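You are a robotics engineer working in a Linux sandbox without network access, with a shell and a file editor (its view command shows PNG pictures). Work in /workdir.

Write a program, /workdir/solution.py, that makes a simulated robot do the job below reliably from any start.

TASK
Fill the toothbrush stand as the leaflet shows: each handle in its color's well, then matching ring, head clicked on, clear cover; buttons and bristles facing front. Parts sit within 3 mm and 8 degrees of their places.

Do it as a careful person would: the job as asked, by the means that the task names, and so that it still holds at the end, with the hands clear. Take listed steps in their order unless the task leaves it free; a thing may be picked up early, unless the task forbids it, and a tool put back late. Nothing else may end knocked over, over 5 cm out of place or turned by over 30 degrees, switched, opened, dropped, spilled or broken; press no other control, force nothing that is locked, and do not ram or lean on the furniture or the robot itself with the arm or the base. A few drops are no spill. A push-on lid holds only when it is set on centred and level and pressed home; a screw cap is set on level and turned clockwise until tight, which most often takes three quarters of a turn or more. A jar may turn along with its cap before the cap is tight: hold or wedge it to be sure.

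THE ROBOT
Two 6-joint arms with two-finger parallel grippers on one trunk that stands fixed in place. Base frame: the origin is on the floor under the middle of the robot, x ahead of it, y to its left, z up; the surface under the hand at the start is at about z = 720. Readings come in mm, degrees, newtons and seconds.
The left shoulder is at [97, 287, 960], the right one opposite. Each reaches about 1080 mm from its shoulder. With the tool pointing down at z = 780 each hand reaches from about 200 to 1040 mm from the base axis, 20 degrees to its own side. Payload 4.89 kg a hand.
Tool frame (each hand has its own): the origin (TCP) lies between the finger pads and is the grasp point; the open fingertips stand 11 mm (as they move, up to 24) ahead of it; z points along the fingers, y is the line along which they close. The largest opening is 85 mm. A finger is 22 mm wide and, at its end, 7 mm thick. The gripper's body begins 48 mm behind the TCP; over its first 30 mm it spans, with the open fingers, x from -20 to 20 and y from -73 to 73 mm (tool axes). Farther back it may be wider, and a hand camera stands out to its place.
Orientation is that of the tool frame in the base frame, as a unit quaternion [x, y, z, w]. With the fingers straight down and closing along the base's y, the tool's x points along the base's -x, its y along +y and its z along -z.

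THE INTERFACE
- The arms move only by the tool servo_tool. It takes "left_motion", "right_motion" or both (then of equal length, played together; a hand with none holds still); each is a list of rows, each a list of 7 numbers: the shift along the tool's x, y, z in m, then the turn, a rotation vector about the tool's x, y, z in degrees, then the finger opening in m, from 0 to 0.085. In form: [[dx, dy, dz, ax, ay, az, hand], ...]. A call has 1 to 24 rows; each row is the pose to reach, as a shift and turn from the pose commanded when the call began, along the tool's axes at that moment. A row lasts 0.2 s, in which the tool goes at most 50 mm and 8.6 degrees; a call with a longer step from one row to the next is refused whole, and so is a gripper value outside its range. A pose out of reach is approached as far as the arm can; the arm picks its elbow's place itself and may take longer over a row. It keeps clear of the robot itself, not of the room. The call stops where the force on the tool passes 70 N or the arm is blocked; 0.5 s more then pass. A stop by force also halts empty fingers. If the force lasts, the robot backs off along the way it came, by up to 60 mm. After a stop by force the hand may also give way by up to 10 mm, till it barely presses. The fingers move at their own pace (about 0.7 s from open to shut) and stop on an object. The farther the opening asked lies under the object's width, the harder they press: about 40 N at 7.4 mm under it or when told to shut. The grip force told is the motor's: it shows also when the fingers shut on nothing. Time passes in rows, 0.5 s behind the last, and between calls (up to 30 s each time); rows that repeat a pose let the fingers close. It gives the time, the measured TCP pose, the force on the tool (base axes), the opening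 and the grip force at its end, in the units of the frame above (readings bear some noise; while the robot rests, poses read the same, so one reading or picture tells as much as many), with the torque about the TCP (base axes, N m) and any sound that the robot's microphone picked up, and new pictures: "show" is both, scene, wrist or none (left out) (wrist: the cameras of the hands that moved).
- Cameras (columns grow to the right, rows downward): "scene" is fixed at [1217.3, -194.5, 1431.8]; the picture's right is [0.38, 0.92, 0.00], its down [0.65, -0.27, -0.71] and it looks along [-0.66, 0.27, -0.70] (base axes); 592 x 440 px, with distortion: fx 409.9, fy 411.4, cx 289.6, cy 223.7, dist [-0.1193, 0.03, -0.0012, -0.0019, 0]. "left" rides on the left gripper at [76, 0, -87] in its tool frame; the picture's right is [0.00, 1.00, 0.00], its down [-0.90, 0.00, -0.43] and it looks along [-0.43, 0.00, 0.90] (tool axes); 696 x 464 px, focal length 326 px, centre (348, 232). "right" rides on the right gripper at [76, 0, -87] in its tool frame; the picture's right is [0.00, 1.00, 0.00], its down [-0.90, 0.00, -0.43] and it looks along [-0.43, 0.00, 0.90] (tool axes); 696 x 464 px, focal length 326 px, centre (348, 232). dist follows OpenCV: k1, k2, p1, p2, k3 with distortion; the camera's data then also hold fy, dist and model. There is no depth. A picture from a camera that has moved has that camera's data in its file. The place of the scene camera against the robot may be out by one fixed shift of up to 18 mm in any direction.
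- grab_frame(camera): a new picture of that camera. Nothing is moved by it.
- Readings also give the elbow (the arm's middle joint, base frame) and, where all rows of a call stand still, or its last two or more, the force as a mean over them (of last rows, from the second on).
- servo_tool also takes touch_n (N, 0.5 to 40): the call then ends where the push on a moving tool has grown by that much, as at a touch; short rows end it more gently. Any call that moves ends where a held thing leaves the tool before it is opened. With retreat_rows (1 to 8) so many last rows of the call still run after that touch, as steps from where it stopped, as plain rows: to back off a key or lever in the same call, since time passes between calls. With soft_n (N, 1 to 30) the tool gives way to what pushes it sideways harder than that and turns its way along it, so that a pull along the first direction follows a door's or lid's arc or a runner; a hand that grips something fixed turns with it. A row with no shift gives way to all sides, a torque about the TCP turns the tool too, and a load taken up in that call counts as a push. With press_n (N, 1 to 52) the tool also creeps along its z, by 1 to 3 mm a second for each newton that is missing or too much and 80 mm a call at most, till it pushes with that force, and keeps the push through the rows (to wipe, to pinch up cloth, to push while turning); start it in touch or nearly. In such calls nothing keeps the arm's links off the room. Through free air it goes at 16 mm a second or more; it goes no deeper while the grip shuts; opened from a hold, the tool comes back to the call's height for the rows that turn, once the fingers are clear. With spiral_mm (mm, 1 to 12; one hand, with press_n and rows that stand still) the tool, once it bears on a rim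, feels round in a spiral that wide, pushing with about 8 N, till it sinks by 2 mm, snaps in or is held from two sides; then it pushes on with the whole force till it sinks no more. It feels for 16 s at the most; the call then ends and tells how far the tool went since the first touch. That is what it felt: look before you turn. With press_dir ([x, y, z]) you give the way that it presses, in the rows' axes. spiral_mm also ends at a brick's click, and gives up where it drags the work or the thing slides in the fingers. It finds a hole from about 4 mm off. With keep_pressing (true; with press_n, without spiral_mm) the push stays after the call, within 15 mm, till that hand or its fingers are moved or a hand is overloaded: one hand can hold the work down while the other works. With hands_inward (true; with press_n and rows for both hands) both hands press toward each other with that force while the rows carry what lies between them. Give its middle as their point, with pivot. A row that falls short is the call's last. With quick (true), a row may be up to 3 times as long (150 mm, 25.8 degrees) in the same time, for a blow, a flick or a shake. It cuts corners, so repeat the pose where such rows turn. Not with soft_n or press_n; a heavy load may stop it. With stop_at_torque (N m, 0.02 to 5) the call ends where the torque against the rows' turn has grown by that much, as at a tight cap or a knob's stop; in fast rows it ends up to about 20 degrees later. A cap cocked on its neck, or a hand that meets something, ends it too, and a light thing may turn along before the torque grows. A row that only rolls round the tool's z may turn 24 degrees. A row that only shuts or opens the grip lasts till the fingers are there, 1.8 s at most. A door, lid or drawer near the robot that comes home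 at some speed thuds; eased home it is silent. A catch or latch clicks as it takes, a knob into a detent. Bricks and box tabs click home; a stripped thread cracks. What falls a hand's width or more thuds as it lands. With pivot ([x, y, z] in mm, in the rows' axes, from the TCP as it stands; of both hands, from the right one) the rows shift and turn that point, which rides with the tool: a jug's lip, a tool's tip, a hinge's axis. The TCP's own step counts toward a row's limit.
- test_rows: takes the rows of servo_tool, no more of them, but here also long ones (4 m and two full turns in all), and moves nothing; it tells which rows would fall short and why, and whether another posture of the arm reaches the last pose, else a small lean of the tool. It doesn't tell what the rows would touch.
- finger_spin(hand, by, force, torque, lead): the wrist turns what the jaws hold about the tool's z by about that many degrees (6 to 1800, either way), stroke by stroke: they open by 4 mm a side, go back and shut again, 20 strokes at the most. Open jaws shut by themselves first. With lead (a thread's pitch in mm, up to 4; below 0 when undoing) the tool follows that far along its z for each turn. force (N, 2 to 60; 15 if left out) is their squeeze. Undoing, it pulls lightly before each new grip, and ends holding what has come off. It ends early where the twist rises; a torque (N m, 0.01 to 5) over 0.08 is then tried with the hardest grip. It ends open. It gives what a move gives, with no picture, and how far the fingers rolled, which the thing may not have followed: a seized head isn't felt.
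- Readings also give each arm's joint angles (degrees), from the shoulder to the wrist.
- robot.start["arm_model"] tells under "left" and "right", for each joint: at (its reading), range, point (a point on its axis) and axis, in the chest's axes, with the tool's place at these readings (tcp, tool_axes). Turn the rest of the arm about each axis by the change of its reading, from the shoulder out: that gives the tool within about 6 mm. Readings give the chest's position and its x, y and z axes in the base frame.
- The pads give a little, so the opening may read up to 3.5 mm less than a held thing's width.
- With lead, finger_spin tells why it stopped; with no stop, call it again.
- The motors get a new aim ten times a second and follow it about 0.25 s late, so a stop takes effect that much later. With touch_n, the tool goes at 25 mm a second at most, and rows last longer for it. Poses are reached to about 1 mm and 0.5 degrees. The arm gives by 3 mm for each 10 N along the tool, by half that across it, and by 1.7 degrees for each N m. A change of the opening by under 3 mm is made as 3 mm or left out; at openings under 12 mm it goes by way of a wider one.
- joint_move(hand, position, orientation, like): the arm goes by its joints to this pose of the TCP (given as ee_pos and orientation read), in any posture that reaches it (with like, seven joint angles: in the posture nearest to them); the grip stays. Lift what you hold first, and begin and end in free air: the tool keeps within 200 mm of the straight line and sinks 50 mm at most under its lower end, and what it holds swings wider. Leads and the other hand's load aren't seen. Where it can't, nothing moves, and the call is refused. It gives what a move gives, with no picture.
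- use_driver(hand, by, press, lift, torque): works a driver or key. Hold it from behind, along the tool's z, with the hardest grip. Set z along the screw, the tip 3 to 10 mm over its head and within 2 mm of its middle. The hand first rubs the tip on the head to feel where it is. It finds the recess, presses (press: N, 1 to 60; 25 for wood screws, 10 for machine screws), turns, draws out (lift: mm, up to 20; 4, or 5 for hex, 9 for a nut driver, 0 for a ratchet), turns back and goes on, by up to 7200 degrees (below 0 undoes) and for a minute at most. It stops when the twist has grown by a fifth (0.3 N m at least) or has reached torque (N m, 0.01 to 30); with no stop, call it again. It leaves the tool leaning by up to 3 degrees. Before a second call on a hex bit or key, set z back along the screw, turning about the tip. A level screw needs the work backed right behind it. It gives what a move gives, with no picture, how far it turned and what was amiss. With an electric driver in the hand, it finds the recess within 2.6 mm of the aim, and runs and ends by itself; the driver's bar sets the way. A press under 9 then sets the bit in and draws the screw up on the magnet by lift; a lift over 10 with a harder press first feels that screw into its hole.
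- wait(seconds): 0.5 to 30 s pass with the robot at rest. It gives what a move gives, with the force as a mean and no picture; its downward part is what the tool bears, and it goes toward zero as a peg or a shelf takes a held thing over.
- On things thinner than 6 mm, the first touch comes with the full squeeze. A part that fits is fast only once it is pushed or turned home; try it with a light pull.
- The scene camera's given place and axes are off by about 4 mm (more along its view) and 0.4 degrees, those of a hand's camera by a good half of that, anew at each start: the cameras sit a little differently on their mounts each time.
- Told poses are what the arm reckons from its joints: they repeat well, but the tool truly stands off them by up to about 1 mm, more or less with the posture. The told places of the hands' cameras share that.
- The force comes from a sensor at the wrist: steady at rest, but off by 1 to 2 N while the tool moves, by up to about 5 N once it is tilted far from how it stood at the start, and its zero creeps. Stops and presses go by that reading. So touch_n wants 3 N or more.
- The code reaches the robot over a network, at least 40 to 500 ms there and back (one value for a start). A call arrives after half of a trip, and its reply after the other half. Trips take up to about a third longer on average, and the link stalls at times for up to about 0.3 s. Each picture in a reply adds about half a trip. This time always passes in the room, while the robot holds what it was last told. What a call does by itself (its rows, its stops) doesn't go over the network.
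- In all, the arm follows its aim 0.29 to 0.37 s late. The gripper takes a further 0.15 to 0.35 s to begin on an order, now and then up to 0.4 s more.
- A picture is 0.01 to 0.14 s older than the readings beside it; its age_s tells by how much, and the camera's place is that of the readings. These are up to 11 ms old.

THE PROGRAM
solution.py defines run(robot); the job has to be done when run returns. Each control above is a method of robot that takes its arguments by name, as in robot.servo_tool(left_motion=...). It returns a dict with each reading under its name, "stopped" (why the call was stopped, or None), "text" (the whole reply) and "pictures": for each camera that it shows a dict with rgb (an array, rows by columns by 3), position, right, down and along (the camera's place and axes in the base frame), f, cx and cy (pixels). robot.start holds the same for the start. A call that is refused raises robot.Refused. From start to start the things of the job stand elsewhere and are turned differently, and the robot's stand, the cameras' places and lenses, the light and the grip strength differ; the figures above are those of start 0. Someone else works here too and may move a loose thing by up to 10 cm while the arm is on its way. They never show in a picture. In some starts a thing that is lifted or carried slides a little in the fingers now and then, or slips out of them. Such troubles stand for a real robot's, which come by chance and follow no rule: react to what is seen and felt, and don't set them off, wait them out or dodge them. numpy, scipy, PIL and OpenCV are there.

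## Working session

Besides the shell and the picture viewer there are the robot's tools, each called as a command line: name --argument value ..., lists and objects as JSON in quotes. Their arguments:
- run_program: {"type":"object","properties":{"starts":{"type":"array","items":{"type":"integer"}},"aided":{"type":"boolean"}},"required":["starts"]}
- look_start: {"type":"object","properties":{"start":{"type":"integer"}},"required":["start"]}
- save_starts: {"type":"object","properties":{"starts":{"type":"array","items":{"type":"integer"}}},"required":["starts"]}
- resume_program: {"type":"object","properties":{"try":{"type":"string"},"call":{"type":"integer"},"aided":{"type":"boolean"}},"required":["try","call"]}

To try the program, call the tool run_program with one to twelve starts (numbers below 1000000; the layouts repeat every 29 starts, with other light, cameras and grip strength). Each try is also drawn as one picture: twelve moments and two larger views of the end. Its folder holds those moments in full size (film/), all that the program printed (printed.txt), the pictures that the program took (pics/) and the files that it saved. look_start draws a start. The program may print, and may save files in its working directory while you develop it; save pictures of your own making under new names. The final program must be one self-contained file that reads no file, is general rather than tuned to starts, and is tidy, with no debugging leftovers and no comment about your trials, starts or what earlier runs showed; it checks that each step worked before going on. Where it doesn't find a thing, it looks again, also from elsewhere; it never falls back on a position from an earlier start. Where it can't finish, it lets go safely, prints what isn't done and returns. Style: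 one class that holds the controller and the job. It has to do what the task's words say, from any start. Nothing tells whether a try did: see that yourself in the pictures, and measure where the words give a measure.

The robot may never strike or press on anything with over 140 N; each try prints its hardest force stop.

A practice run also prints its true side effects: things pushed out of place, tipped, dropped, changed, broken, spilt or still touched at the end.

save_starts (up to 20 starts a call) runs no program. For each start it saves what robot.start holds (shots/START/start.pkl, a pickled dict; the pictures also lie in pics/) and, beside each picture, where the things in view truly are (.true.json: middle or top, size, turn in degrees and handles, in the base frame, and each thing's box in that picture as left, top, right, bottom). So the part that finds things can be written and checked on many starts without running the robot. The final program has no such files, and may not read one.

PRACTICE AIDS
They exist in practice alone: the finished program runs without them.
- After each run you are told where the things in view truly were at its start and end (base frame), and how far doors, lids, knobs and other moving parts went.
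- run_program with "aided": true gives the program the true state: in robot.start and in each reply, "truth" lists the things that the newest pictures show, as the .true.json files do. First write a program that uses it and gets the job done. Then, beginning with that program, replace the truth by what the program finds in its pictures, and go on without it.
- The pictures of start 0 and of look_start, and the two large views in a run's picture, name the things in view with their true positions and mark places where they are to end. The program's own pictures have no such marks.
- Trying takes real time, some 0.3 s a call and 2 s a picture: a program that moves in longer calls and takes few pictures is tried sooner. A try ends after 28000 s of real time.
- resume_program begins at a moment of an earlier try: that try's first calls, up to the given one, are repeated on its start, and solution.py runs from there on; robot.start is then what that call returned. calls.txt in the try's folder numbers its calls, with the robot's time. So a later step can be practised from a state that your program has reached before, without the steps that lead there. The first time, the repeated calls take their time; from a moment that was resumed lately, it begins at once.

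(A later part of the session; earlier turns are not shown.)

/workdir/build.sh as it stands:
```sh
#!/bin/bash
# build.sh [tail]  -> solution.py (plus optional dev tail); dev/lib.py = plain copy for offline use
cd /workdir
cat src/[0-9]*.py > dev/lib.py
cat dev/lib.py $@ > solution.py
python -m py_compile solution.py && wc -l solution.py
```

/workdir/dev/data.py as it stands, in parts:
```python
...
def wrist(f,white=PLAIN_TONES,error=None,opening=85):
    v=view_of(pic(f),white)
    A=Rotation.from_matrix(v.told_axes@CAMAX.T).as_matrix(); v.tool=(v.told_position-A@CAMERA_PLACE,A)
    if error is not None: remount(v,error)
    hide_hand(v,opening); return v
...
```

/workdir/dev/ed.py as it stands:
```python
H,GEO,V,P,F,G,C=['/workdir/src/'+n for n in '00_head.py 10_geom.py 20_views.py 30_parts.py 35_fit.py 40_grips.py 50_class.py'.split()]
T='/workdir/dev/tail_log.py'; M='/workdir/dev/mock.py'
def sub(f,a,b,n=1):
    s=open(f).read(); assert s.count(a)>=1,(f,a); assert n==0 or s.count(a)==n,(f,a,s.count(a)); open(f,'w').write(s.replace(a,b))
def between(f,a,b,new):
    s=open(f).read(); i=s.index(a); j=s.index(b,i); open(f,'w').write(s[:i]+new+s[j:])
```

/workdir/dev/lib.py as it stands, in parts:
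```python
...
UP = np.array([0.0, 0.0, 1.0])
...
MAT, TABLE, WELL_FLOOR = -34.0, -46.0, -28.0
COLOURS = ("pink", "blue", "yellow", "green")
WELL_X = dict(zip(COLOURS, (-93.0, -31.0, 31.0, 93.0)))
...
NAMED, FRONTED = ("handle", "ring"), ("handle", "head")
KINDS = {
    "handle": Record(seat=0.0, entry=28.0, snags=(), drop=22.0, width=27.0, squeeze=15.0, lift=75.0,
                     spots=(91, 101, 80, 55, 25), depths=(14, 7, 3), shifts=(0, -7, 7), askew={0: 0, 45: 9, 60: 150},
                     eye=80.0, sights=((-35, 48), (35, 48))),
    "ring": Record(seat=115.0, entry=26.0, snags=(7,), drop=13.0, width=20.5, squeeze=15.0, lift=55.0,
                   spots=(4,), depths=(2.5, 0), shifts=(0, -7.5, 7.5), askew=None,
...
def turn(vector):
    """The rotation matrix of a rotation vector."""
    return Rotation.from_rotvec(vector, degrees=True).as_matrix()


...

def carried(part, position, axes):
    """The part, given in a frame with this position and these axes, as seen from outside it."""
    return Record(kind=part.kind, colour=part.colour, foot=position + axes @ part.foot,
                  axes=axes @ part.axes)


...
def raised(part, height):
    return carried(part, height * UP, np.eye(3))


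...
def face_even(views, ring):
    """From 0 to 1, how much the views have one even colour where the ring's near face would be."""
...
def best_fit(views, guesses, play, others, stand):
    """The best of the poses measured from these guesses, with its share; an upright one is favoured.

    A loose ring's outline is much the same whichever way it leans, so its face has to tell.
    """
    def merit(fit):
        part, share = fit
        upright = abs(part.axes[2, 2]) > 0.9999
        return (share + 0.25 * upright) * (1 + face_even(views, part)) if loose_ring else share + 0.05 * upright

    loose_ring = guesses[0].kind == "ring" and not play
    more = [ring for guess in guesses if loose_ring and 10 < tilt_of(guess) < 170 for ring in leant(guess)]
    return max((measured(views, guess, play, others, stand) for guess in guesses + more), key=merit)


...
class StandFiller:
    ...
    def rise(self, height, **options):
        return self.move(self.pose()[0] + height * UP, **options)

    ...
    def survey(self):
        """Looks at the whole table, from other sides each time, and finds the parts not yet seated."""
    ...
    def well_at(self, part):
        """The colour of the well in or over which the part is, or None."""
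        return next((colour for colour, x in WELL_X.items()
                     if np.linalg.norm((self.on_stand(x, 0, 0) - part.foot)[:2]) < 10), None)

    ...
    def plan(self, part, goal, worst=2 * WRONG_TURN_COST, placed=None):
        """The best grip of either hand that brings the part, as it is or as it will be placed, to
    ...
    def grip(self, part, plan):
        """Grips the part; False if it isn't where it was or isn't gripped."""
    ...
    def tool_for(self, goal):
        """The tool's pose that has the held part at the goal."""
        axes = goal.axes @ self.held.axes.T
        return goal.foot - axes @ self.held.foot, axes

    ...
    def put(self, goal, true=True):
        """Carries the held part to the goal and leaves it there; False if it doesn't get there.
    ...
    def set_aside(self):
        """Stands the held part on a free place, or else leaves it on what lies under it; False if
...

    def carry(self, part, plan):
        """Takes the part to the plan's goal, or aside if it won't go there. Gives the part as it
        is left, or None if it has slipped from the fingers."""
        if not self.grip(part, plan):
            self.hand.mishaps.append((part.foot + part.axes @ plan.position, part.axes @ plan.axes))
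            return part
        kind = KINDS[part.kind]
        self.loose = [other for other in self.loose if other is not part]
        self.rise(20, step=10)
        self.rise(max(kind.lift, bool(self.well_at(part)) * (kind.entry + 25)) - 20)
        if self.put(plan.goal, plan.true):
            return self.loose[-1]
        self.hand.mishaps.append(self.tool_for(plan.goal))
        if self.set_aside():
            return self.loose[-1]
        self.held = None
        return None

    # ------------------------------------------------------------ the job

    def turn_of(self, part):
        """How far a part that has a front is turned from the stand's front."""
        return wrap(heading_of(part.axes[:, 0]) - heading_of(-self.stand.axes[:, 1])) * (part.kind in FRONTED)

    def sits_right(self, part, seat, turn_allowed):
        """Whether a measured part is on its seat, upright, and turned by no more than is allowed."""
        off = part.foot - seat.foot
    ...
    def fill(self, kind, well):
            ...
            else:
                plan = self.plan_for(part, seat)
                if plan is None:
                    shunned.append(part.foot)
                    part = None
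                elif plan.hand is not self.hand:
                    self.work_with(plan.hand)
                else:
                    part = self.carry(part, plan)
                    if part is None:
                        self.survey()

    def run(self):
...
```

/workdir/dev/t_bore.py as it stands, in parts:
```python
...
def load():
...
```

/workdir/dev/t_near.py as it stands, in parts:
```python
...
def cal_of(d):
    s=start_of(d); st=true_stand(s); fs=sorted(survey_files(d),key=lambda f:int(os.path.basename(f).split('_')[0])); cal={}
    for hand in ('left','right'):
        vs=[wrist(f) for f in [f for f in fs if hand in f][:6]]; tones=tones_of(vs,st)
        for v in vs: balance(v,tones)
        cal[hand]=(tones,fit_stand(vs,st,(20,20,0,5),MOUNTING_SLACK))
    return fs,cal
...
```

```bash
cd /workdir/dev; python - <<'EOF'
from ed import *
sub(F,'''        upright = abs(part.axes[2, 2]) > 0.9999
        return (share + 0.25 * upright) * (1 + face_even(views, part)) if loose_ring else share + 0.05 * upright
''','''        rise = abs(part.axes[2, 2])
        if not loose_ring:
            return share + 0.05 * (rise > 0.9999)
        return (share + 0.25 if rise > 0.9999 else share * (rise < 0.966)) * (1 + face_even(views, part))
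''')
sub(F,'''    A loose ring's outline is much the same whichever way it leans, so its face has to tell.
''','''    A loose ring lies flat or leans steeply. Its outline is much the same whichever way it leans, so
    its face has to tell.
''')
between(C,'    def carry(','    # ------------------------------------------------------------ the job','''    def carry(self, part, plan):
        """Takes the part to the plan's goal, or aside if it won't go there. Gives the part where it
        is to be looked for next: one that has slipped from the fingers may have dropped onto the goal."""
        if not self.grip(part, plan):
            self.hand.mishaps.append((part.foot + part.axes @ plan.position, part.axes @ plan.axes))
            return part
        kind = KINDS[part.kind]
        self.loose = [other for other in self.loose if other is not part]
        self.rise(20, step=10)
        self.rise(max(kind.lift, bool(self.well_at(part)) * (kind.entry + 25)) - 20)
        if not self.put(plan.goal, plan.true):
            self.hand.mishaps.append(self.tool_for(plan.goal))
            if not self.set_aside():
                self.held = None
                self.loose.append(raised(plan.goal, 0))
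        return self.loose[-1]

''')
sub(C,'''                    part = self.carry(part, plan)
                    if part is None:
                        self.survey()
''','''                    part = self.carry(part, plan)
''')
EOF
cd ..; ./build.sh; cd dev; cat > t_empty.py <<'EOF'
from t_near import *
res={k:[] for k in ('handle','ring','head','cover')}; full={k:[] for k in res}
for d in sorted(glob.glob('/workdir/runs/019_*')+glob.glob('/workdir/runs/02[1-3]_*'))[int(sys.argv[1])::2]:
    fs,cal=cal_of(d); cams=[json.load(open(f.replace('.png','.json'))) for f in fs]
    def pairs(z,c):
        hit=[]
        for i,(f,cam) in enumerate(zip(fs,cams)):
            S=cal['left' if 'left' in f else 'right'][1]; t=S.origin+S.axes@(WELL_X[c],0,z-766)
            A=np.column_stack([cam[k] for k in ('right','down','along')]); l=(t-cam['position'])@A
            if 100<l[2]<330 and np.hypot(l[0],l[1]-l[2]*np.tan(np.radians(-11.45)))<5: hit.append(i)
        return [i for i in hit if i+1 in hit]
    def share(i,kind,c):
        h='left' if 'left' in fs[i] else 'right'; tones,S=cal[h]; vs=[wrist(f,tones,S.error,20) for f in fs[i:i+2]]
        p=Record(kind=kind,colour=c if kind in NAMED else None,foot=S.origin+S.axes@(WELL_X[c],0,WELL_FLOOR+KINDS[kind].seat),axes=S.axes@turn(-90*UP))
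        return round(float(best_fit(vs,[raised(p,z) for z in (0,*KINDS[kind].snags)],2,[],S)[1]),2),d[-3:],c
    for k,c in enumerate(COLOURS):
        H,R,B,C=(pairs(z,c) for z in (818,857,911,896))
        if H:
            res['ring'].append(share(H[0],'ring',c)); full['handle'].append(share(H[0],'handle',c))
            if k<3: res['handle'].append(share(H[0],'handle',COLOURS[k+1]))
        if R: res['head'].append(share(R[-1],'head',c)); full['ring'].append(share(R[-1],'ring',c))
        if B: res['cover'].append(share(B[0],'cover',c)); full['head'].append(share(B[0],'head',c))
        if C: full['cover'].append(share(C[-1],'cover',c))
for k in res: print(k,len(res[k]),'empty',sorted(res[k])[-4:],'| full',sorted(full[k])[:3])
EOF
export OMP_NUM_THREADS=1; (python t_empty.py 0 > /tmp/e0.txt 2>&1 &); python t_empty.py 1; sleep 20; cat /tmp/e0.txt
```

```text
1720 solution.py
handle 24 empty [(0.0, '927', 'blue'), (0.0, '927', 'green'), (0.0, '927', 'yellow'), (0.06, '128', 'green')] | full [(0.56, '515', 'pink'), (0.58, '128', 'pink'), (0.59, '298', 'blue')]
ring 32 empty [(0.0, '927', 'blue'), (0.0, '927', 'green'), (0.0, '927', 'pink'), (0.0, '927', 'yellow')] | full [(0.96, '128', 'green'), (0.97, '164', 'green'), (0.99, '927', 'blue')]
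head 32 empty [(0.21, '927', 'blue'), (0.22, '128', 'green'), (0.25, '515', 'blue'), (0.3, '927', 'pink')] | full [(0.66, '927', 'pink'), (0.67, '927', 'blue'), (0.69, '927', 'yellow')]
cover 32 empty [(0.17, '515', 'blue'), (0.17, '927', 'yellow'), (0.24, '298', 'blue'), (0.25, '927', 'blue')] | full [(0.81, '515', 'blue'), (0.83, '925', 'blue'), (0.84, '128', 'blue')]
handle 24 empty [(0.0, '922', 'yellow'), (0.0, '926', 'blue'), (0.0, '926', 'green'), (0.0, '926', 'yellow')] | full [(0.56, '926', 'pink'), (0.57, '291', 'pink'), (0.57, '510', 'green')]
ring 32 empty [(0.0, '926', 'blue'), (0.0, '926', 'green'), (0.0, '926', 'yellow'), (0.02, '926', 'pink')] | full [(0.99, '508', 'yellow'), (1.0, '118', 'blue'), (1.0, '118', 'green')]
head 32 empty [(0.22, '299', 'yellow'), (0.22, '510', 'blue'), (0.22, '922', 'pink'), (0.29, '510', 'yellow')] | full [(0.69, '291', 'blue'), (0.73, '926', 'pink'), (0.74, '510', 'pink')]
cover 32 empty [(0.13, '299', 'blue'), (0.13, '299', 'yellow'), (0.13, '922', 'blue'), (0.13, '926', 'blue')] | full [(0.72, '118', 'blue'), (0.77, '299', 'green'), (0.78, '151', 'green')]
```

```bash
cd /workdir && wc -l src/*.py && cat src/00_head.py && cat src/50_class.py
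```

```text
   91 src/00_head.py
  240 src/10_geom.py
  214 src/20_views.py
  166 src/30_parts.py
  256 src/35_fit.py
   75 src/40_grips.py
  678 src/50_class.py
 1720 total
"""Fills the toothbrush stand: handles, name rings, brush heads and clear covers.

Lengths are in mm and angles in degrees. Every part is a body of revolution, given by the
middle of its foot, its axis (from foot to top) and, where it has one, its front.
"""
from itertools import product
from types import SimpleNamespace as Record

import cv2
import numpy as np
from scipy import ndimage
from scipy.spatial.transform import Rotation

UP = np.array([0.0, 0.0, 1.0])

# The robot: link lengths, and the least and greatest value of each joint that is used.
UPPER_ARM, FOREARM, WRIST_OFFSET, WRIST_LINK, TOOL_LENGTH = 425.0, 392.2, 133.7, 100.0, 242.0
INWARD = {"right": 1.0, "left": -1.0}
JOINT_LOW = np.array([-110.0, -60.0, 14.0, -60.0, 18.0, -168.0])
JOINT_HIGH = np.array([110.0, 105.0, 156.0, 88.0, 162.0, 168.0])
CAMERA_PLACE = np.array([76.0, 0.0, -87.0])
MOUNTING_SLACK = (3, 3, 3, 0.3, 0.3, 0.3)

# The stand and its board. Heights count from the stand's top, places from its middle.
ROUGH_TABLE = 720.0
MAT, TABLE, WELL_FLOOR = -34.0, -46.0, -28.0
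COLOURS = ("pink", "blue", "yellow", "green")
WELL_X = dict(zip(COLOURS, (-93.0, -31.0, 31.0, 93.0)))
BAND_RADIUS = 22.3
BOARD_MIDDLE, BOARD_HALF = np.array([0.0, -65.0]), np.array([320.0, 135.0])
CUPS = [(x, 5.0) for x in (-275.0, -200.0, 200.0, 275.0)]
PEGS = [(x, -80.0) for x in (-240.0, -170.0, 170.0, 240.0)]
PINS = [(x, -100.0) for x in (-90.0, -30.0, 30.0, 90.0)]
LEAFLET_WIDTH, LEAFLET_LENGTH, LEAFLET_LEAN = 420.0, 305.0, 30.0

# The parts as stacks of cylinders: from and to which height, and the radius.
SHAPES = {"handle": [(0, 115, 13.5), (115, 123, 5.5), (123, 141, 2.0)],
          "ring": [(0, 8, 10.25)],
          "head": [(0, 26, 6.85), (26, 50, 4.5), (50, 72, 7.5)],
          "cover": [(0, 86, 13.25)]}
# The length and radius of what shows each part's look, and the step of the search for it.
BODIES = {"handle": (115.0, 13.5), "ring": (8.0, 10.25), "head": (72.0, 5.5), "cover": (86.0, 13.25)}
VOXEL, LEAST_MATCH, FAIR = 6.0, 0.2, 0.3

# The outlines: convex pieces as circles (height, radius, shift toward the front), and a head's
# paddle and bristles as ovals (back, front, half width, lower end, upper end).
PROFILES = {"handle": [[(0, 13.5, 0), (115, 13.5, 0)]],
            "ring": [[(0, 10.25, 0), (6.3, 10.25, 0), (8, 9.3, 0)]],
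            "head": [[(0, 6.7, 0), (13, 6.85, 0), (25.5, 5.0, 0)], [(25.5, 5.0, 0), (49, 3.0, -3.3)]],
            "cover": [[(3, 13.25, 0), (83, 13.25, 0), (85.5, 11.7, 0)]]}
BRUSH = [(-6.7, -2.7, 5.6, 46.5, 72.0), (-2.7, 7.7, 4.5, 50.0, 69.5)]
PANEL_EDGE, MEAN_FACE = 31.0, 8.16

# The colours' directions in the plane of log(red/green) and log(yellow/blue).
HUES = {"pink": -5.0, "blue": -127.0, "yellow": 88.0, "green": 174.0}
PLAIN_TONES = ((90, 90, 90), (255, 255, 255))

# Pictures of the whole table: where the camera is, what it looks at and which way it faces.
SURVEY = [((-380, -20, 420), (-230, -20), 0), ((-190, -360, 420), (-170, -150), 90),
          ((190, -360, 420), (170, -150), 90), ((360, -60, 420), (230, -20), 180),
          ((170, 200, 420), (170, 60), -90), ((0, -30, 420), (0, 20), 0),
          ((-190, 230, 420), (-170, 60), -90)]
TRAVEL_GAP = 22.0

# How each kind of part is handled, in the order of the leaflet.
#   seat: height of its foot over the well's floor      entry: height over the seat where it meets its place
#   snags: heights over the seat at which it may get stuck
#   drop: height over the seat from which it may slide home by itself
#   width, squeeze: its width and the opening asked     lift: height of the way to and from it
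#   spots, depths, shifts: where along it the pads grip, how far they reach past it and sit aside
#   askew: for a part with a front, the cost of pads turned by these angles from its sides
#   eye: height looked at    sights: angles from the front and from the vertical of its close pictures
NAMED, FRONTED = ("handle", "ring"), ("handle", "head")
KINDS = {
    "handle": Record(seat=0.0, entry=28.0, snags=(), drop=22.0, width=27.0, squeeze=15.0, lift=75.0,
                     spots=(91, 101, 80, 55, 25), depths=(14, 7, 3), shifts=(0, -7, 7), askew={0: 0, 45: 9, 60: 150},
                     eye=80.0, sights=((-35, 48), (35, 48))),
    "ring": Record(seat=115.0, entry=26.0, snags=(7,), drop=13.0, width=20.5, squeeze=15.0, lift=55.0,
                   spots=(4,), depths=(2.5, 0), shifts=(0, -7.5, 7.5), askew=None,
                   eye=4.0, sights=((-45, 22), (45, 52))),
    "head": Record(seat=123.0, entry=18.0, snags=(6, 12), drop=16.0, width=13.7, squeeze=0.0, lift=85.0,
                   spots=(12, 16), depths=(6, 2), shifts=(0, -6, 6), askew={0: 10, 22.5: 0, 45: 60, 90: 35},
                   eye=50.0, sights=((-40, 22), (40, 35))),
    "cover": Record(seat=115.0, entry=80.0, snags=(8,), drop=5.0, width=26.5, squeeze=23.5, lift=60.0,
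                    spots=(58, 70, 40, 20), depths=(15, 7, 3), shifts=(0, -7, 7), askew=None,
                    eye=43.0, sights=((-45, 40), (45, 40)))}
WRONG_TURN_COST, REST_COST, MISHAP_COST, CHANGE_OF_HAND_COST = 300.0, 90.0, 40.0, 30.0
# A head's shank has eight sides; pads on those that lie this far askew set it true, and then
# stand less far apart than this.
SHANK_FLAT, SHANK_WIDTH = 22.5, 12.65
CLOSE_ENOUGH, UPRIGHT_ENOUGH, TRUE_ENOUGH, TURN_ALLOWED = 3.5, 4.5, 3.0, 8.0


# ---------------------------------------------------------------- the controller and the job

class StandFiller:
    """Finds the stand and the parts with the cameras and puts the parts together."""

    def __init__(self, robot):
        self.robot = robot
        self.state = dict(robot.start)
        self.hands = [
            Record(name=name, inward=INWARD[name], opening=85.0, error=np.zeros(6),
                   base=np.add(self.state["chest position"], model["point"][0]),
                   tones=PLAIN_TONES, stand=None, mishaps=[])
            for name, model in self.state["arm_model"].items()]
        self.hand = self.hands[0]
        self.held = None
        self.stand = None
        self.leaflet = None
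        self.loose = []
        self.stacks = {colour: [] for colour in COLOURS}
        self.snapped = False
        self.clicked = set()
        self.shank_width = SHANK_WIDTH
        self.surveys = 0

    # ------------------------------------------------------------ moving

    def reading(self, name, hand=None):
        return np.array(self.state[f"{(hand or self.hand).name}_{name}"], float)

    def pose(self, hand=None):
        return (self.reading("ee_pos", hand),
                Rotation.from_quat(self.reading("orientation", hand)).as_matrix())

    def joints(self, hand):
        return joints_for(hand, *self.pose(hand))

    def partner(self, hand):
        return self.hands[hand is self.hands[0]]

    def play(self, rows, **options):
        """Plays rows of shifts and turns; False if they were refused or stopped."""
        rows = [[*np.divide(row[:3], 1000), *row[3:], self.hand.opening / 1000] for row in rows]
        try:
            reply = self.robot.servo_tool(**{f"{self.hand.name}_motion": np.array(rows).tolist()}, **options)
        except self.robot.Refused:
            return False
        self.state.update(reply)
        self.snapped |= "snap" in str(reply.get("heard"))
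        return not reply["stopped"]

    def follow(self, poses, step=45.0, **options):
        """Takes the tool through these poses in straight legs; False if it was stopped on the way."""
        way = [self.pose()]
        for position, axes in poses:
            here, frame = way[-1]
            spin = turn_between(frame, axes)
            count = int(max(np.linalg.norm(position - here) / step, np.linalg.norm(spin) / 7.5)) + 1
            way += [(here + share * (position - here), frame @ turn(share * spin))
                    for share in np.arange(1, count + 1) / count]
        way = way[1:] + way[-1:]
        while way:
            here, frame = self.pose()
            rows = []
            for position, axes in way[:24]:
                spin = turn_between(frame, axes)
                if rows and np.linalg.norm(spin) > 120:
                    break
                rows.append([*(position - here) @ frame, *spin])
            del way[:len(rows)]
            if not self.play(rows, **options):
                return False
        return True

    def move(self, position, axes=None, step=25.0, **options):
        return self.follow([(position, self.pose()[1] if axes is None else axes)], step, **options)

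    def rise(self, height, **options):
        return self.move(self.pose()[0] + height * UP, **options)

    def settle(self, position, axes, within=0.35):
        """Moves to a pose in free air and corrects what the arm misses it by."""
        for _ in range(4):
            here, frame = self.pose()
            if (np.linalg.norm(here - position) < within
                    and np.linalg.norm(turn_between(frame, axes)) < 0.8 * within):
                break
            if not self.move(position, axes):
                return False
        return np.linalg.norm(self.pose()[0] - position) < 2 + within

    def set_fingers(self, opening):
        """Opens or shuts the fingers and tells their width."""
        self.hand.opening = float(opening)
        self.play([[0.0] * 6] * 2)
        return float(self.reading("grip_width"))

    # ------------------------------------------------------------ keeping clear

    def furniture(self):
        """The robot's trunk, the table and the board."""
        solids = [box((10, 0, 750), np.eye(3), (140, 565, 50))]
        solids += [rod(hand.base - 160 * UP, UP, 230, 80) for hand in self.hands]
        return solids + (board_solids(self.stand) if self.stand else [])

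    def parts(self, but=None):
        """The parts that are known and not in the hand."""
        return [part for part in sum(self.stacks.values(), self.loose) if part is not but]

    def fixtures(self):
        return board_solids(self.stand) + ([self.leaflet] if self.leaflet else [])

    def things(self, but=None):
        """The board with what stands on and round it, as solids."""
        return self.fixtures() + solids_of(*self.parts(but))

    def obstacles(self):
        """All that the working hand has to keep clear of, the other arm included."""
        other = self.partner(self.hand)
        solids = arm_solids(other, *self.pose(other)) + self.furniture() + solids_of(*self.parts())
        if self.leaflet:
            return solids + [self.leaflet]
        if self.stand:
            return solids + [box(self.on_stand(0, 370, 0), self.stand.axes, (900, 220, 225)),
                             box(self.on_stand(0, 0, 0), self.stand.axes, (900, 900, 110))]
        return solids + [box((700, 0, ROUGH_TABLE), np.eye(3), (900, 1500, 275))]

    def route(self, goal):
        """Joint values that lead to the goal clear of everything, lifting the arm as needed."""
        start, goal = np.clip([self.joints(self.hand), goal], JOINT_LOW + 0.1, JOINT_HIGH - 0.1)
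        balls, solids = hand_balls(self.hand.opening, self.held), self.obstacles()
        raising = np.array([0.0, -1, 0, 0, 0, 0])
        best, least = None, 0.0
        for first, last in sorted(product((0, 4, 9, 15, 24, 36), repeat=2), key=sum):
            path = joint_path(self.hand, [start, start + first * raising, goal + last * raising, goal])
            gaps, steps = clearance(self.hand, path, balls, solids, TRAVEL_GAP), np.arange(len(path))
            gaps[steps <= first] += max(1 - gaps[0], 0)
            wanted = np.minimum(gaps[0] + 1.5 * steps, gaps[-1] + 1.5 * steps[::-1])
            spare = (gaps / np.clip(wanted, 0.1, TRAVEL_GAP))[1:].min()
            if spare > least:
                best, least = path, spare
            if spare > 0.95:
                break
        return best

    def travel(self, position, axes, within=1.5):
        """Takes the tool to a pose by a clear way; False if there is none."""
        hand = self.hand
        goal = joints_for(hand, position, axes)
        path = self.route(goal) if in_range(goal, 5) else None
        if path is None:
            return False
        chain = arm_chain(hand.base, hand.inward, np.vstack([path[2::2], goal]))
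        return self.follow(zip(chain.position, chain.axes)) and self.settle(position, axes, within)

    def parking(self, hand):
        """The pose in which a hand waits, lifted and swung aside from the stand."""
        toward = heading_of(self.stand.origin - hand.base) if self.stand else hand.inward * 35
        heading = np.clip(toward - hand.inward * 65, -70, 70)
        return hand.base + 480 * level(heading) + 200 * UP, pointing(heading)

    def park(self):
        return self.travel(*self.parking(self.hand), 8)

    def work_with(self, hand):
        if hand is not self.hand:
            self.park()
            self.hand, self.stand = hand, hand.stand or self.stand

    # ------------------------------------------------------------ looking

    def on_stand(self, x, y, z):
        return self.stand.origin + self.stand.axes @ (x, y, z)

    def look(self):
        """A new picture of the working hand's camera, with the fingers masked out."""
        hand = self.hand
        view = view_of(self.robot.grab_frame(camera=hand.name)["pictures"][hand.name], hand.tones)
        remount(view, hand.error)
        view.tool = self.pose()
        hide_hand(view, self.reading("grip_width"))
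        return view

    def look_from(self, eye, target, heading=None, subject=None):
        """A picture of the target from as near to the eye point as the arm gets, or None."""
        hand, wanted = self.hand, unit(eye - target)
        sides = [wanted] + [unit(level(around) * np.tan(np.radians(lean)) + UP)
                            for lean in range(5, 70, 10) for around in range(0, 360, 15)]
        side, scale, roll = np.array(list(product(range(len(sides)), (1, 1.25, 1.6), range(0, 360, 20)))).T
        rays = target + np.array(sides)[:, None] * np.arange(30, 200, 12.0)[:, None]
        screens = solids_of(*self.beside(subject)) if subject else []
        screened = least_gap(rays, np.zeros(rays.shape[1]), screens, 18)[side.astype(int)] < 18
        sides = np.array(sides)[side.astype(int)]
        axes = frame_of(-sides, -level(roll)) @ turn((0, 14, 0))
        positions = target + sides * np.linalg.norm(eye - target) * scale[:, None] - axes @ CAMERA_PLACE
        joints = arm_joints(hand.base, hand.inward, positions, axes)
        costs = angle_between(sides, wanted) + 50 * (scale - 1) + 45 * screened + (
            0.04 * abs(joints - self.joints(hand)).sum(1) if heading is None else 0.2 * abs(wrap(roll - heading)))
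        usable = np.flatnonzero(in_range(joints) & (axes[:, 2, 2] < -0.6))
        balls, solids = hand_balls(hand.opening, self.held), self.obstacles()
< truncated lines 302-474 >
... (part.foot + self.stand.origin) / 2, axis=1))
        lying = turn((90 - tilt_of(part)) * level(heading_of(part.axes[:, 2]) + 90)) @ part.axes
        rests = []
        for _ in range(4):
            place = places[np.argmax(merit)]
            merit[np.linalg.norm(places - place, axis=1) < 90] = -np.inf
            poses = [(place + radius * UP - axes[:, 2] * length / 2, axes)
                     for axes in turn(np.arange(0, 360, 45)[:, None] * UP) @ lying]
            for foot, axes in [(place, np.eye(3))] + poses:
                spine = foot + np.linspace(0, length, 15)[:, None] * axes[:, 2]
                if (least_gap(spine[None], np.full(15, radius), things, 5)[0] >= 5
                        and np.ptp(support_under(self.stand, spine)) == 0):
                    rests.append(Record(kind=part.kind, colour=part.colour, well=None, foot=foot, axes=axes,
                                        entry=12.0, drop=np.inf))
        return rests

    def plan(self, part, goal, worst=2 * WRONG_TURN_COST, placed=None):
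        """The best grip of either hand that brings the part, as it is or as it will be placed, to
        the goal; None if none is cheaper than worst."""
        fixed, loose, best = self.furniture(), [self.leaflet] if self.leaflet else [], None
        for other in self.parts(but=part):
            (fixed if goal.well and self.well_at(other) == goal.well else loose).extend(solids_of(other))
        for hand in sorted(self.hands, key=lambda hand: hand is not self.hand):
            extra = CHANGE_OF_HAND_COST * (hand is not self.hand)
            waiting = arm_solids(self.partner(hand), *self.parking(self.partner(hand)))
            plan = hand.stand and best_plan(hand, placed or part, goal, fixed + waiting, loose, worst - extra)
            if plan:
                plan.cost += extra
                best, worst = plan, plan.cost
        return best

    def plan_for(self, part, seat):
        """The grip that brings the part to its seat, or else to a rest from which it gets there."""
        best = self.plan(part, seat)
        worst = 3 * WRONG_TURN_COST if best is None else best.cost - REST_COST
        for rest in self.rests_for(part):
            if worst < 2 * REST_COST and best:
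                break
            first = self.plan(part, rest, worst - 50)
            second = first and self.plan(part, seat, worst - first.cost, first.goal)
            if second:
                best, worst = first, first.cost + second.cost
        return best

    def holds(self, kind):
        kind = KINDS[kind]
        return kind.squeeze + 1 < self.reading("grip_width") < kind.width + 3

    def holds_true(self, plan):
        """False if a head that is to be pressed home is held by its shank's edges. As the pads' give
        varies, each refusal widens the limit a little."""
        to_press = plan.goal.kind == "head" and plan.true and plan.goal.well in set(COLOURS) - self.clicked
        if to_press and self.reading("grip_width") > self.shank_width:
            self.shank_width += 0.1
            return False
        return True

    def hold_as(self, part):
        position, axes = self.pose()
        self.held = carried(part, -position @ axes, axes.T)

    def grip(self, part, plan):
        """Grips the part; False if it isn't where it was or isn't gripped."""
        kind = KINDS[part.kind]
        self.set_fingers(spread_for(part.kind))
        if not self.travel(part.foot + part.axes @ plan.position + kind.lift * UP, part.axes @ plan.axes):
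            return False
        seen, share = fit_part([self.look()], part, (0.5, 0.05, 0.02, 0.1), self.beside(part), self.stand)
        if share < FAIR and not self.well_at(part) or np.linalg.norm(seen.foot - part.foot) > 3:
            return False
        position, axes = seen.foot + seen.axes @ plan.position, seen.axes @ plan.axes
        clear = self.move(position + 5 * UP, axes, touch_n=7) and self.settle(position + 5 * UP, axes)
        if clear and not self.move(position, axes, touch_n=5):
            self.rise(1.5)
        if clear:
            self.set_fingers(kind.squeeze)
        if not (clear and self.holds(part.kind) and self.holds_true(plan)):
            self.set_fingers(spread_for(part.kind))
            self.rise(kind.lift)
            return False
        self.hold_as(seen)
        self.held.foot[1] = 0.0
        self.held.axes = frame_of(unit(self.held.axes[:, 2] * (1, 0, 1)), self.held.axes[:, 0])
        return True

    def release(self, lift=0.0):
        """Opens the fingers and lifts them clear."""
        kind, self.held = KINDS[self.held.kind], None
        self.set_fingers(kind.width + 7)
        self.rise(max(lift, kind.lift))

    def tool_for(self, goal):
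        """The tool's pose that has the held part at the goal."""
        axes = goal.axes @ self.held.axes.T
        return goal.foot - axes @ self.held.foot, axes

    def push(self):
        return self.reading("contact_force")[2]

    def aim(self, goal, jammed):
        """From one picture over the goal: how the part sits in the fingers, and where its seat is.

        Glare can feign a lean, so a part on its way to a well counts as upright till it has jammed.
        """
        view, held = self.look(), carried(self.held, *self.pose())
        if held.kind in ("handle", "cover"):
            held, share = held_fit(view, held, 1.0 if jammed or not goal.well else 0.1)
            if share > FAIR:
                self.hold_as(held)
        if not goal.well:
            return
        self.track_stand([view])
        stack = self.stacks[goal.well]
        if stack:
            handle, share = fit_part([view], stack[0], (0.5, 0.05, 0.02, 0.1), self.parts(but=stack[0]) + [held],
                                     self.stand)
            stack[0] = handle if share > FAIR else stack[0]
            goal.foot = self.seat_for(goal.kind, goal.well).foot
        else:
            stand = fit_stand([view], self.stand, (1, 1, 0, 0.1)) or self.stand
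            goal.foot = stand.origin + stand.axes @ (WELL_X[goal.well], 0, WELL_FLOOR)

    def height_at(self, goal):
        """How high over the goal the held part is."""
        return self.pose()[0][2] - self.tool_for(goal)[0][2]

    def lower(self, goal, bottom):
        """Lowers the held part till it touches; from a rim it is lifted and tried a little aside."""
        position, axes = self.tool_for(goal)
        over = position + (goal.entry + 6) * UP
        if not (self.move(over, axes, touch_n=7) and self.settle(over, axes)):
            return
        touch = 9 if goal.kind == "handle" else 5
        self.move(position + bottom * UP, axes, step=5, touch_n=touch)
        for aside, around in product((1.5, 3), (90, 270, 30, 210, 150, 330)):
            if not (goal.drop < self.height_at(goal) < goal.entry + 4 and self.holds(goal.kind)):
                break
            self.rise(7)
            spot = position + aside * level(heading_of(axes[:, 1]) + around)
            self.follow([(spot + height * UP, axes) for height in (self.height_at(goal), bottom)], 5, touch_n=touch)

    def nudge(self, height):
        self.play([[*(height * UP) @ self.pose()[1], 0, 0, 0]] * 2)

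    def click(self, goal):
        """Presses the held head down its shaft till it snaps, and eases off."""
        for _ in range(16):
            if self.snapped or self.push() > 55 or self.height_at(goal) < -8:
                break
            self.nudge(-3 if self.push() < 40 else -1.5)
        for _ in range(8):
            if self.push() > 5:
                self.nudge(self.push() / 3)
        if self.snapped:
            self.clicked.add(goal.well)

    def put(self, goal, true=True):
        """Carries the held part to the goal and leaves it there; False if it doesn't get there.

        A head is pressed home only if it is turned true; else it is left loose on its shaft.
        """
        on_shaft, self.snapped, top = goal.kind == "head" and goal.well, False, goal.entry + 25
        for attempt in range(3):
            position, axes = self.tool_for(goal)
            if not (self.holds(goal.kind) and self.travel(position + top * UP, axes) and self.holds(goal.kind)):
                break
            self.aim(goal, attempt > 0)
            if np.linalg.norm(self.tool_for(goal)[0] - position) > 10:
                continue
            self.lower(goal, goal.drop - 2 if on_shaft and not true else -4)
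            if self.height_at(goal) < goal.drop and self.holds(goal.kind):
                if on_shaft and true:
                    self.click(goal)
                self.loose.append(raised(goal, 0))
                self.release(top)
                return True
            self.rise(top - self.height_at(goal))
        return False

    def set_aside(self):
        """Stands the held part on a free place, or else leaves it on what lies under it; False if
        it has left the fingers."""
        spins = turn(np.arange(0, 360, 15.0)[:, None] * UP)
        positions, axes = spins @ (-self.held.foot @ self.held.axes), spins @ self.held.axes.T
        for rest in self.rests_for(carried(self.held, *self.pose())):
            if not self.holds(rest.kind):
                return False
            costs = way_costs(self.hand, rest, positions, axes, setting_steps(rest), self.furniture(),
                              self.things()[2:])
            rest.axes = rest.axes @ spins[np.argmin(costs)]
            if np.isfinite(costs.min()) and self.put(rest):
                return True
        if not self.holds(self.held.kind):
            return False
        self.rise(self.on_stand(0, 0, TABLE)[2] - self.pose()[0][2], touch_n=4)
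        self.loose.append(carried(self.held, *self.pose()))
        self.release(100)
        return True

    def carry(self, part, plan):
        """Takes the part to the plan's goal, or aside if it won't go there. Gives the part where it
        is to be looked for next: one that has slipped from the fingers may have dropped onto the goal."""
        if not self.grip(part, plan):
            self.hand.mishaps.append((part.foot + part.axes @ plan.position, part.axes @ plan.axes))
            return part
        kind = KINDS[part.kind]
        self.loose = [other for other in self.loose if other is not part]
        self.rise(20, step=10)
        self.rise(max(kind.lift, bool(self.well_at(part)) * (kind.entry + 25)) - 20)
        if not self.put(plan.goal, plan.true):
            self.hand.mishaps.append(self.tool_for(plan.goal))
            if not self.set_aside():
                self.held = None
                self.loose.append(raised(plan.goal, 0))
        return self.loose[-1]

    # ------------------------------------------------------------ the job

    def turn_of(self, part):
        """How far a part that has a front is turned from the stand's front."""
        return wrap(heading_of(part.axes[:, 0]) - heading_of(-self.stand.axes[:, 1])) * (part.kind in FRONTED)

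    def sits_right(self, part, seat, turn_allowed):
        """Whether a measured part is on its seat, upright, and turned by no more than is allowed."""
        off = part.foot - seat.foot
        return (max(np.linalg.norm(off[:2]), abs(off[2])) < CLOSE_ENOUGH and tilt_of(part) < UPRIGHT_ENOUGH
                and abs(self.turn_of(part)) < turn_allowed)

    def face_front(self, well):
        """Turns the handle in its well, by the head if that is on, till both face front."""
        fronted = [part for part in self.stacks[well] if part.kind in FRONTED]
        for _ in range(3):
            error = np.mean([self.turn_of(part) for part in fronted])
            part, goal = fronted[-1], self.seat_for(fronted[-1].kind, well)
            goal.foot, goal.axes = part.foot, turn(-error * UP) @ part.axes
            plan = abs(error) > TRUE_ENOUGH and self.plan(part, goal, WRONG_TURN_COST)
            if not plan:
                break
            self.work_with(plan.hand)
            if self.grip(part, plan):
                self.move(*self.tool_for(goal))
                self.release()
            for part in fronted:
                self.measure(part)

    def choose(self, seat, shunned):
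        """The nearest loose part for a seat, other than at the shunned places; or None."""
        fitting = [part for part in self.loose if (part.kind, part.colour) == (seat.kind, seat.colour)
                   and all(np.linalg.norm(part.foot - place) > 20 for place in shunned)]
        return min(fitting, key=lambda part: np.linalg.norm((part.foot - seat.foot)[:2]), default=None)

    def fill(self, kind, well):
        """Gets a part of this kind onto its seat at this well, and sees that it sits right."""
        part, shunned, searches = None, [], 0
        for _ in range(14):
            seat = self.seat_for(kind, well)
            part = part or self.choose(seat, shunned)
            if part is None or not self.measure(part):
                part, shunned, searches = None, [], searches + 1
                if searches > 4:
                    break
                self.survey()
            elif self.sits_right(part, seat, 20) or kind == "head" and well in self.clicked:
                self.loose = [other for other in self.loose if other is not part]
                self.stacks[well].append(raised(part, seat.foot[2] - part.foot[2]))
                if kind == "ring":
                    self.measure(self.stacks[well][0])
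                if kind != "cover":
                    self.face_front(well)
                break
            else:
                plan = self.plan_for(part, seat)
                if plan is None:
                    shunned.append(part.foot)
                    part = None
                elif plan.hand is not self.hand:
                    self.work_with(plan.hand)
                else:
                    part = self.carry(part, plan)

    def run(self):
        if self.find_stand():
            self.hand = min(self.hands, key=lambda hand: np.linalg.norm(self.on_stand(0, -100, 0) - hand.base))
            for hand in 2 * [self.partner(self.hand), self.hand]:
                if not hand.stand:
                    self.work_with(hand)
                    self.calibrate()
        ready = [hand for hand in self.hands if hand.stand]
        if not ready:
            print("Nothing is done: the stand was not found.")
            return
        self.work_with(self.hand if self.hand.stand else ready[0])
        self.survey()
        for (count, kind), well in product(enumerate(KINDS), 2 * COLOURS):
            if len(self.stacks[well]) == count:
                self.fill(kind, well)
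        self.park()
        for well, stack in self.stacks.items():
            for count, kind in enumerate(KINDS):
                if count >= len(stack) or not self.sits_right(stack[count], self.seat_for(kind, well), TURN_ALLOWED):
                    print(f"Not done: the {kind} at the {well} well.")


def run(robot):
    StandFiller(robot).run()
```

```bash
cd /workdir && sed -n 195,392p src/50_class.py
```

```text
        axes = frame_of(-sides, -level(roll)) @ turn((0, 14, 0))
        positions = target + sides * np.linalg.norm(eye - target) * scale[:, None] - axes @ CAMERA_PLACE
        joints = arm_joints(hand.base, hand.inward, positions, axes)
        costs = angle_between(sides, wanted) + 50 * (scale - 1) + 45 * screened + (
            0.04 * abs(joints - self.joints(hand)).sum(1) if heading is None else 0.2 * abs(wrap(roll - heading)))
        usable = np.flatnonzero(in_range(joints) & (axes[:, 2, 2] < -0.6))
        balls, solids = hand_balls(hand.opening, self.held), self.obstacles()
        for batch in np.array_split(usable[np.argsort(costs[usable])], len(usable) // 100 + 1)[:20]:
            for index in batch[clearance(hand, joints[batch], balls, solids, 15) >= 15][:1]:
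                if self.travel(positions[index], axes[index], 8):
                    return self.look()
        return None

    def find_stand(self):
        """Finds the stand roughly: in the first pictures, else in new ones from elsewhere."""
        views = [view_of(picture) for picture in self.state["pictures"].values()]
        stand = spot_stand(views, 0.13)
        for self.hand in self.hands:
            self.move(self.pose()[0] * (1, 1, 0) + (ROUGH_TABLE + 380) * UP)
        for swing, hand in product((0, 35, -35), self.hands):
            if stand is None:
                self.work_with(hand)
                heading = hand.inward * (15 + swing)
                target = hand.base + 650 * level(heading) - 200 * UP
                view = self.look_from(target - 200 * level(heading) + 480 * UP, target, heading)
                stand = view and spot_stand([view], 0.09)
        self.stand = stand
        return stand is not None

    def over_stand(self, height):
        """Joint values that point the tool at the stand from this far, as upright as may be; or None."""
        hand = self.hand
        axes = np.array([pointing(heading_of(self.stand.origin - hand.base), tilt) for tilt in range(0, 50, 5)])
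        joints = arm_joints(hand.base, hand.inward, self.stand.origin - height * axes[..., 2], axes)
        return next(iter(joints[in_range(joints) & (joints[:, 2] > 25)]), None)

    def feel_stand(self):
        """The height of the stand's top where the fingertips touch it, or None."""
        joints = self.over_stand(150)
        chain = arm_chain(self.hand.base, self.hand.inward, joints[None])
        start, axes = chain.position[0], chain.axes[0]
        self.set_fingers(14)
        if not self.travel(start, axes):
            return None
        corners = np.array(list(product((-11, 11), (-14, 14), [fingertip(14)]))) @ axes.T
        touching = self.stand.origin - corners[np.argmin(corners[:, 2])] * UP - corners.mean(0) * (1, 1, 0)
        felt = self.move(touching + 15 * UP, touch_n=8) and not self.move(touching - 16 * UP, step=2, touch_n=4)
        position, axes = self.pose()
        self.move(start)
        self.set_fingers(85)
        return position[2] + corners[:, 2].min() if felt else None

    def calibrate(self):
        """Fits the working hand's camera, and the stand as that hand has it, to pictures between
        which only the wrist rolls, and to a touch."""
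        hand, views = self.hand, []
        for height, rolls in ((270, (-120, 0, 120)), (150, (120, 0, -120))):
            joints = self.over_stand(height)
            for roll in rolls if joints is not None else ():
                chain = arm_chain(hand.base, hand.inward, np.r_[joints[:5], roll][None])
                if self.travel(chain.position[0], chain.axes[0], 8):
                    views.append(self.look())
        stand = spot_stand(views, 0.06)
        if not stand or len(views) < 4:
            return
        hand.tones = tones_of(views, stand)
        for view in views:
            balance(view, hand.tones)
        stand = fit_stand(views, stand, (20, 20, 20, 10), MOUNTING_SLACK)
        if not stand:
            return
        self.stand, other = stand, self.partner(hand).stand
        height = self.feel_stand() or other and other.origin[2]
        if height:
            stand.origin[2] = height
            stand = fit_stand(views, stand, (5, 5, 0, 2), MOUNTING_SLACK) or stand
            self.stand, hand.stand, hand.error = stand, stand, stand.error

    def track_stand(self, views):
        """If the stand has been shifted, shifts what is known of it and of the parts in it."""
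        old, slack = self.hand.stand, (10, 10, 0, 3)
        new = fit_stand(views, old, slack)
        if not new:
            new = spot_stand(views, 0.06)
            new = new and fit_stand(views, Record(origin=np.r_[new.origin[:2], old.origin[2]], axes=new.axes), slack)
        if new and max(np.linalg.norm(new.origin - old.origin), 2 * angle_between(new.axes[0], old.axes[0])) > 2.5:
            axes = new.axes @ old.axes.T
            shift = new.origin - axes @ old.origin
            for stand in [hand.stand for hand in self.hands if hand.stand]:
                stand.origin, stand.axes = shift + axes @ stand.origin, axes @ stand.axes
            for stack in self.stacks.values():
                stack[:] = [carried(part, shift, axes) for part in stack]

    def survey(self):
        """Looks at the whole table, from other sides each time, and finds the parts not yet seated."""
        swing = (0, 70, -70, 180)[self.surveys % 4]
        self.surveys += 1
        self.set_fingers(85)
        views = []
        for eye, aim, heading in SURVEY:
            target = self.on_stand(*aim, MAT)
            views.append(self.look_from(target + turn(swing * UP) @ (self.on_stand(*eye) - target), target,
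                                        heading_of(self.stand.axes[:, 0]) + heading + swing))
        views = [view for view in views if view]
        if views:
            self.track_stand(views)
            self.leaflet = find_leaflet(views, self.stand) or self.leaflet
            wanted = [(kind, colour if kind in NAMED else None)
                      for kind in ("handle", "cover", "head", "ring") for colour in COLOURS
                      if all(part.kind != kind for part in self.stacks[colour])]
            self.loose = []
            self.loose = find_parts(views, self.stand, wanted, self.parts(), self.fixtures())

    def close_views(self, part):
        """Two near pictures of a part."""
        kind = KINDS[part.kind]
        target = part.foot + kind.eye * part.axes[:, 2]
        facing = self.hand.base - target
        if 10 < tilt_of(part) < 170:
            facing = part.axes[:, 2] * np.copysign(1, part.axes[2, 2])
        elif part.kind in FRONTED:
            facing = part.axes[:, 0] if part.kind == "handle" else -self.stand.axes[:, 1]
        distance = 165 + BODIES[part.kind][0] / 3
        views = [self.look_from(target + distance * unit(
            level(heading_of(facing) + around) * np.tan(np.radians(lean)) + UP), target, subject=part)
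            for around, lean in kind.sights]
        return [view for view in views if view]

    def well_at(self, part):
        """The colour of the well in or over which the part is, or None."""
        return next((colour for colour, x in WELL_X.items()
                     if np.linalg.norm((self.on_stand(x, 0, 0) - part.foot)[:2]) < 10), None)

    def beside(self, part):
        """The known parts other than this one and those that it sits on."""
        well = self.well_at(part)
        return [other for other in self.parts(but=part) if not well or self.well_at(other) != well]

    def measure(self, part):
        """Goes near a part and notes its exact pose; False if it isn't about there."""
        views = []
        for _ in range(3):
            views += self.close_views(part)
            if not views:
                return False
            if not any(part is other for other in self.loose):
                play, guesses = 0.05, [part]
            elif self.well_at(part):
                play, guesses = 2, [raised(part, height) for height in (0, *KINDS[part.kind].snags)]
            else:
                spots = part.foot + part.axes[:, 2] * BODIES[part.kind][0] / 2 + [
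                    (x, y, 0) for x, y in product(range(-21, 22, 7), repeat=2)]
                bodies = bodies_near(views, self.stand, part.kind, part.colour, spots, self.things(but=part))
                play, guesses = 0, [part] + [likened(body, part) for body in bodies]
            found, share = best_fit(views, guesses, play, self.beside(part), self.stand)
            if share < FAIR:
                return False
            well_seen = part.kind != "handle" or angle_between(found.axes[:, 0], part.axes[:, 0]) < 35
            part.foot, part.axes = found.foot, found.axes
            if well_seen:
                break
        return True

    # ------------------------------------------------------------ taking and setting down

    def seat_for(self, kind, well):
        """Where a part of this kind belongs: in the well, or on the handle that stands in it."""
        stack, seat = self.stacks[well], KINDS[kind].seat
        foot = self.on_stand(WELL_X[well], 0, WELL_FLOOR + seat)
        if stack:
            foot[:2] = (stack[0].foot + seat * stack[0].axes[:, 2])[:2]
        return Record(kind=kind, colour=well if kind in NAMED else None, well=well, foot=foot,
                      axes=self.stand.axes @ turn(-90 * UP), entry=KINDS[kind].entry, drop=KINDS[kind].drop)

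    def rests_for(self, part):
        """Free places on the mat where the part can be stood or laid, to be taken with another grip."""
        length, radius, things = SHAPES[part.kind][-1][1], SHAPES[part.kind][0][2], self.things(but=part)[2:]
        places = grid_of(self.stand, np.arange(-270, 271, 15.0), np.arange(-150, -69, 10.0), MAT).reshape(-1, 3)
        merit = (least_gap(places[:, None] + 10 * UP, np.zeros(1), things, 55)
                 - 0.04 * np.linalg.norm(places - (part.foot + self.stand.origin) / 2, axis=1))
        lying = turn((90 - tilt_of(part)) * level(heading_of(part.axes[:, 2]) + 90)) @ part.axes
        rests = []
        for _ in range(4):
            place = places[np.argmax(merit)]
            merit[np.linalg.norm(places - place, axis=1) < 90] = -np.inf
            poses = [(place + radius * UP - axes[:, 2] * length / 2, axes)
                     for axes in turn(np.arange(0, 360, 45)[:, None] * UP) @ lying]
            for foot, axes in [(place, np.eye(3))] + poses:
                spine = foot + np.linspace(0, length, 15)[:, None] * axes[:, 2]
                if (least_gap(spine[None], np.full(15, radius), things, 5)[0] >= 5
                        and np.ptp(support_under(self.stand, spine)) == 0):
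                    rests.append(Record(kind=part.kind, colour=part.colour, well=None, foot=foot, axes=axes,
                                        entry=12.0, drop=np.inf))
        return rests

    def plan(self, part, goal, worst=2 * WRONG_TURN_COST, placed=None):
        """The best grip of either hand that brings the part, as it is or as it will be placed, to
        the goal; None if none is cheaper than worst."""
```

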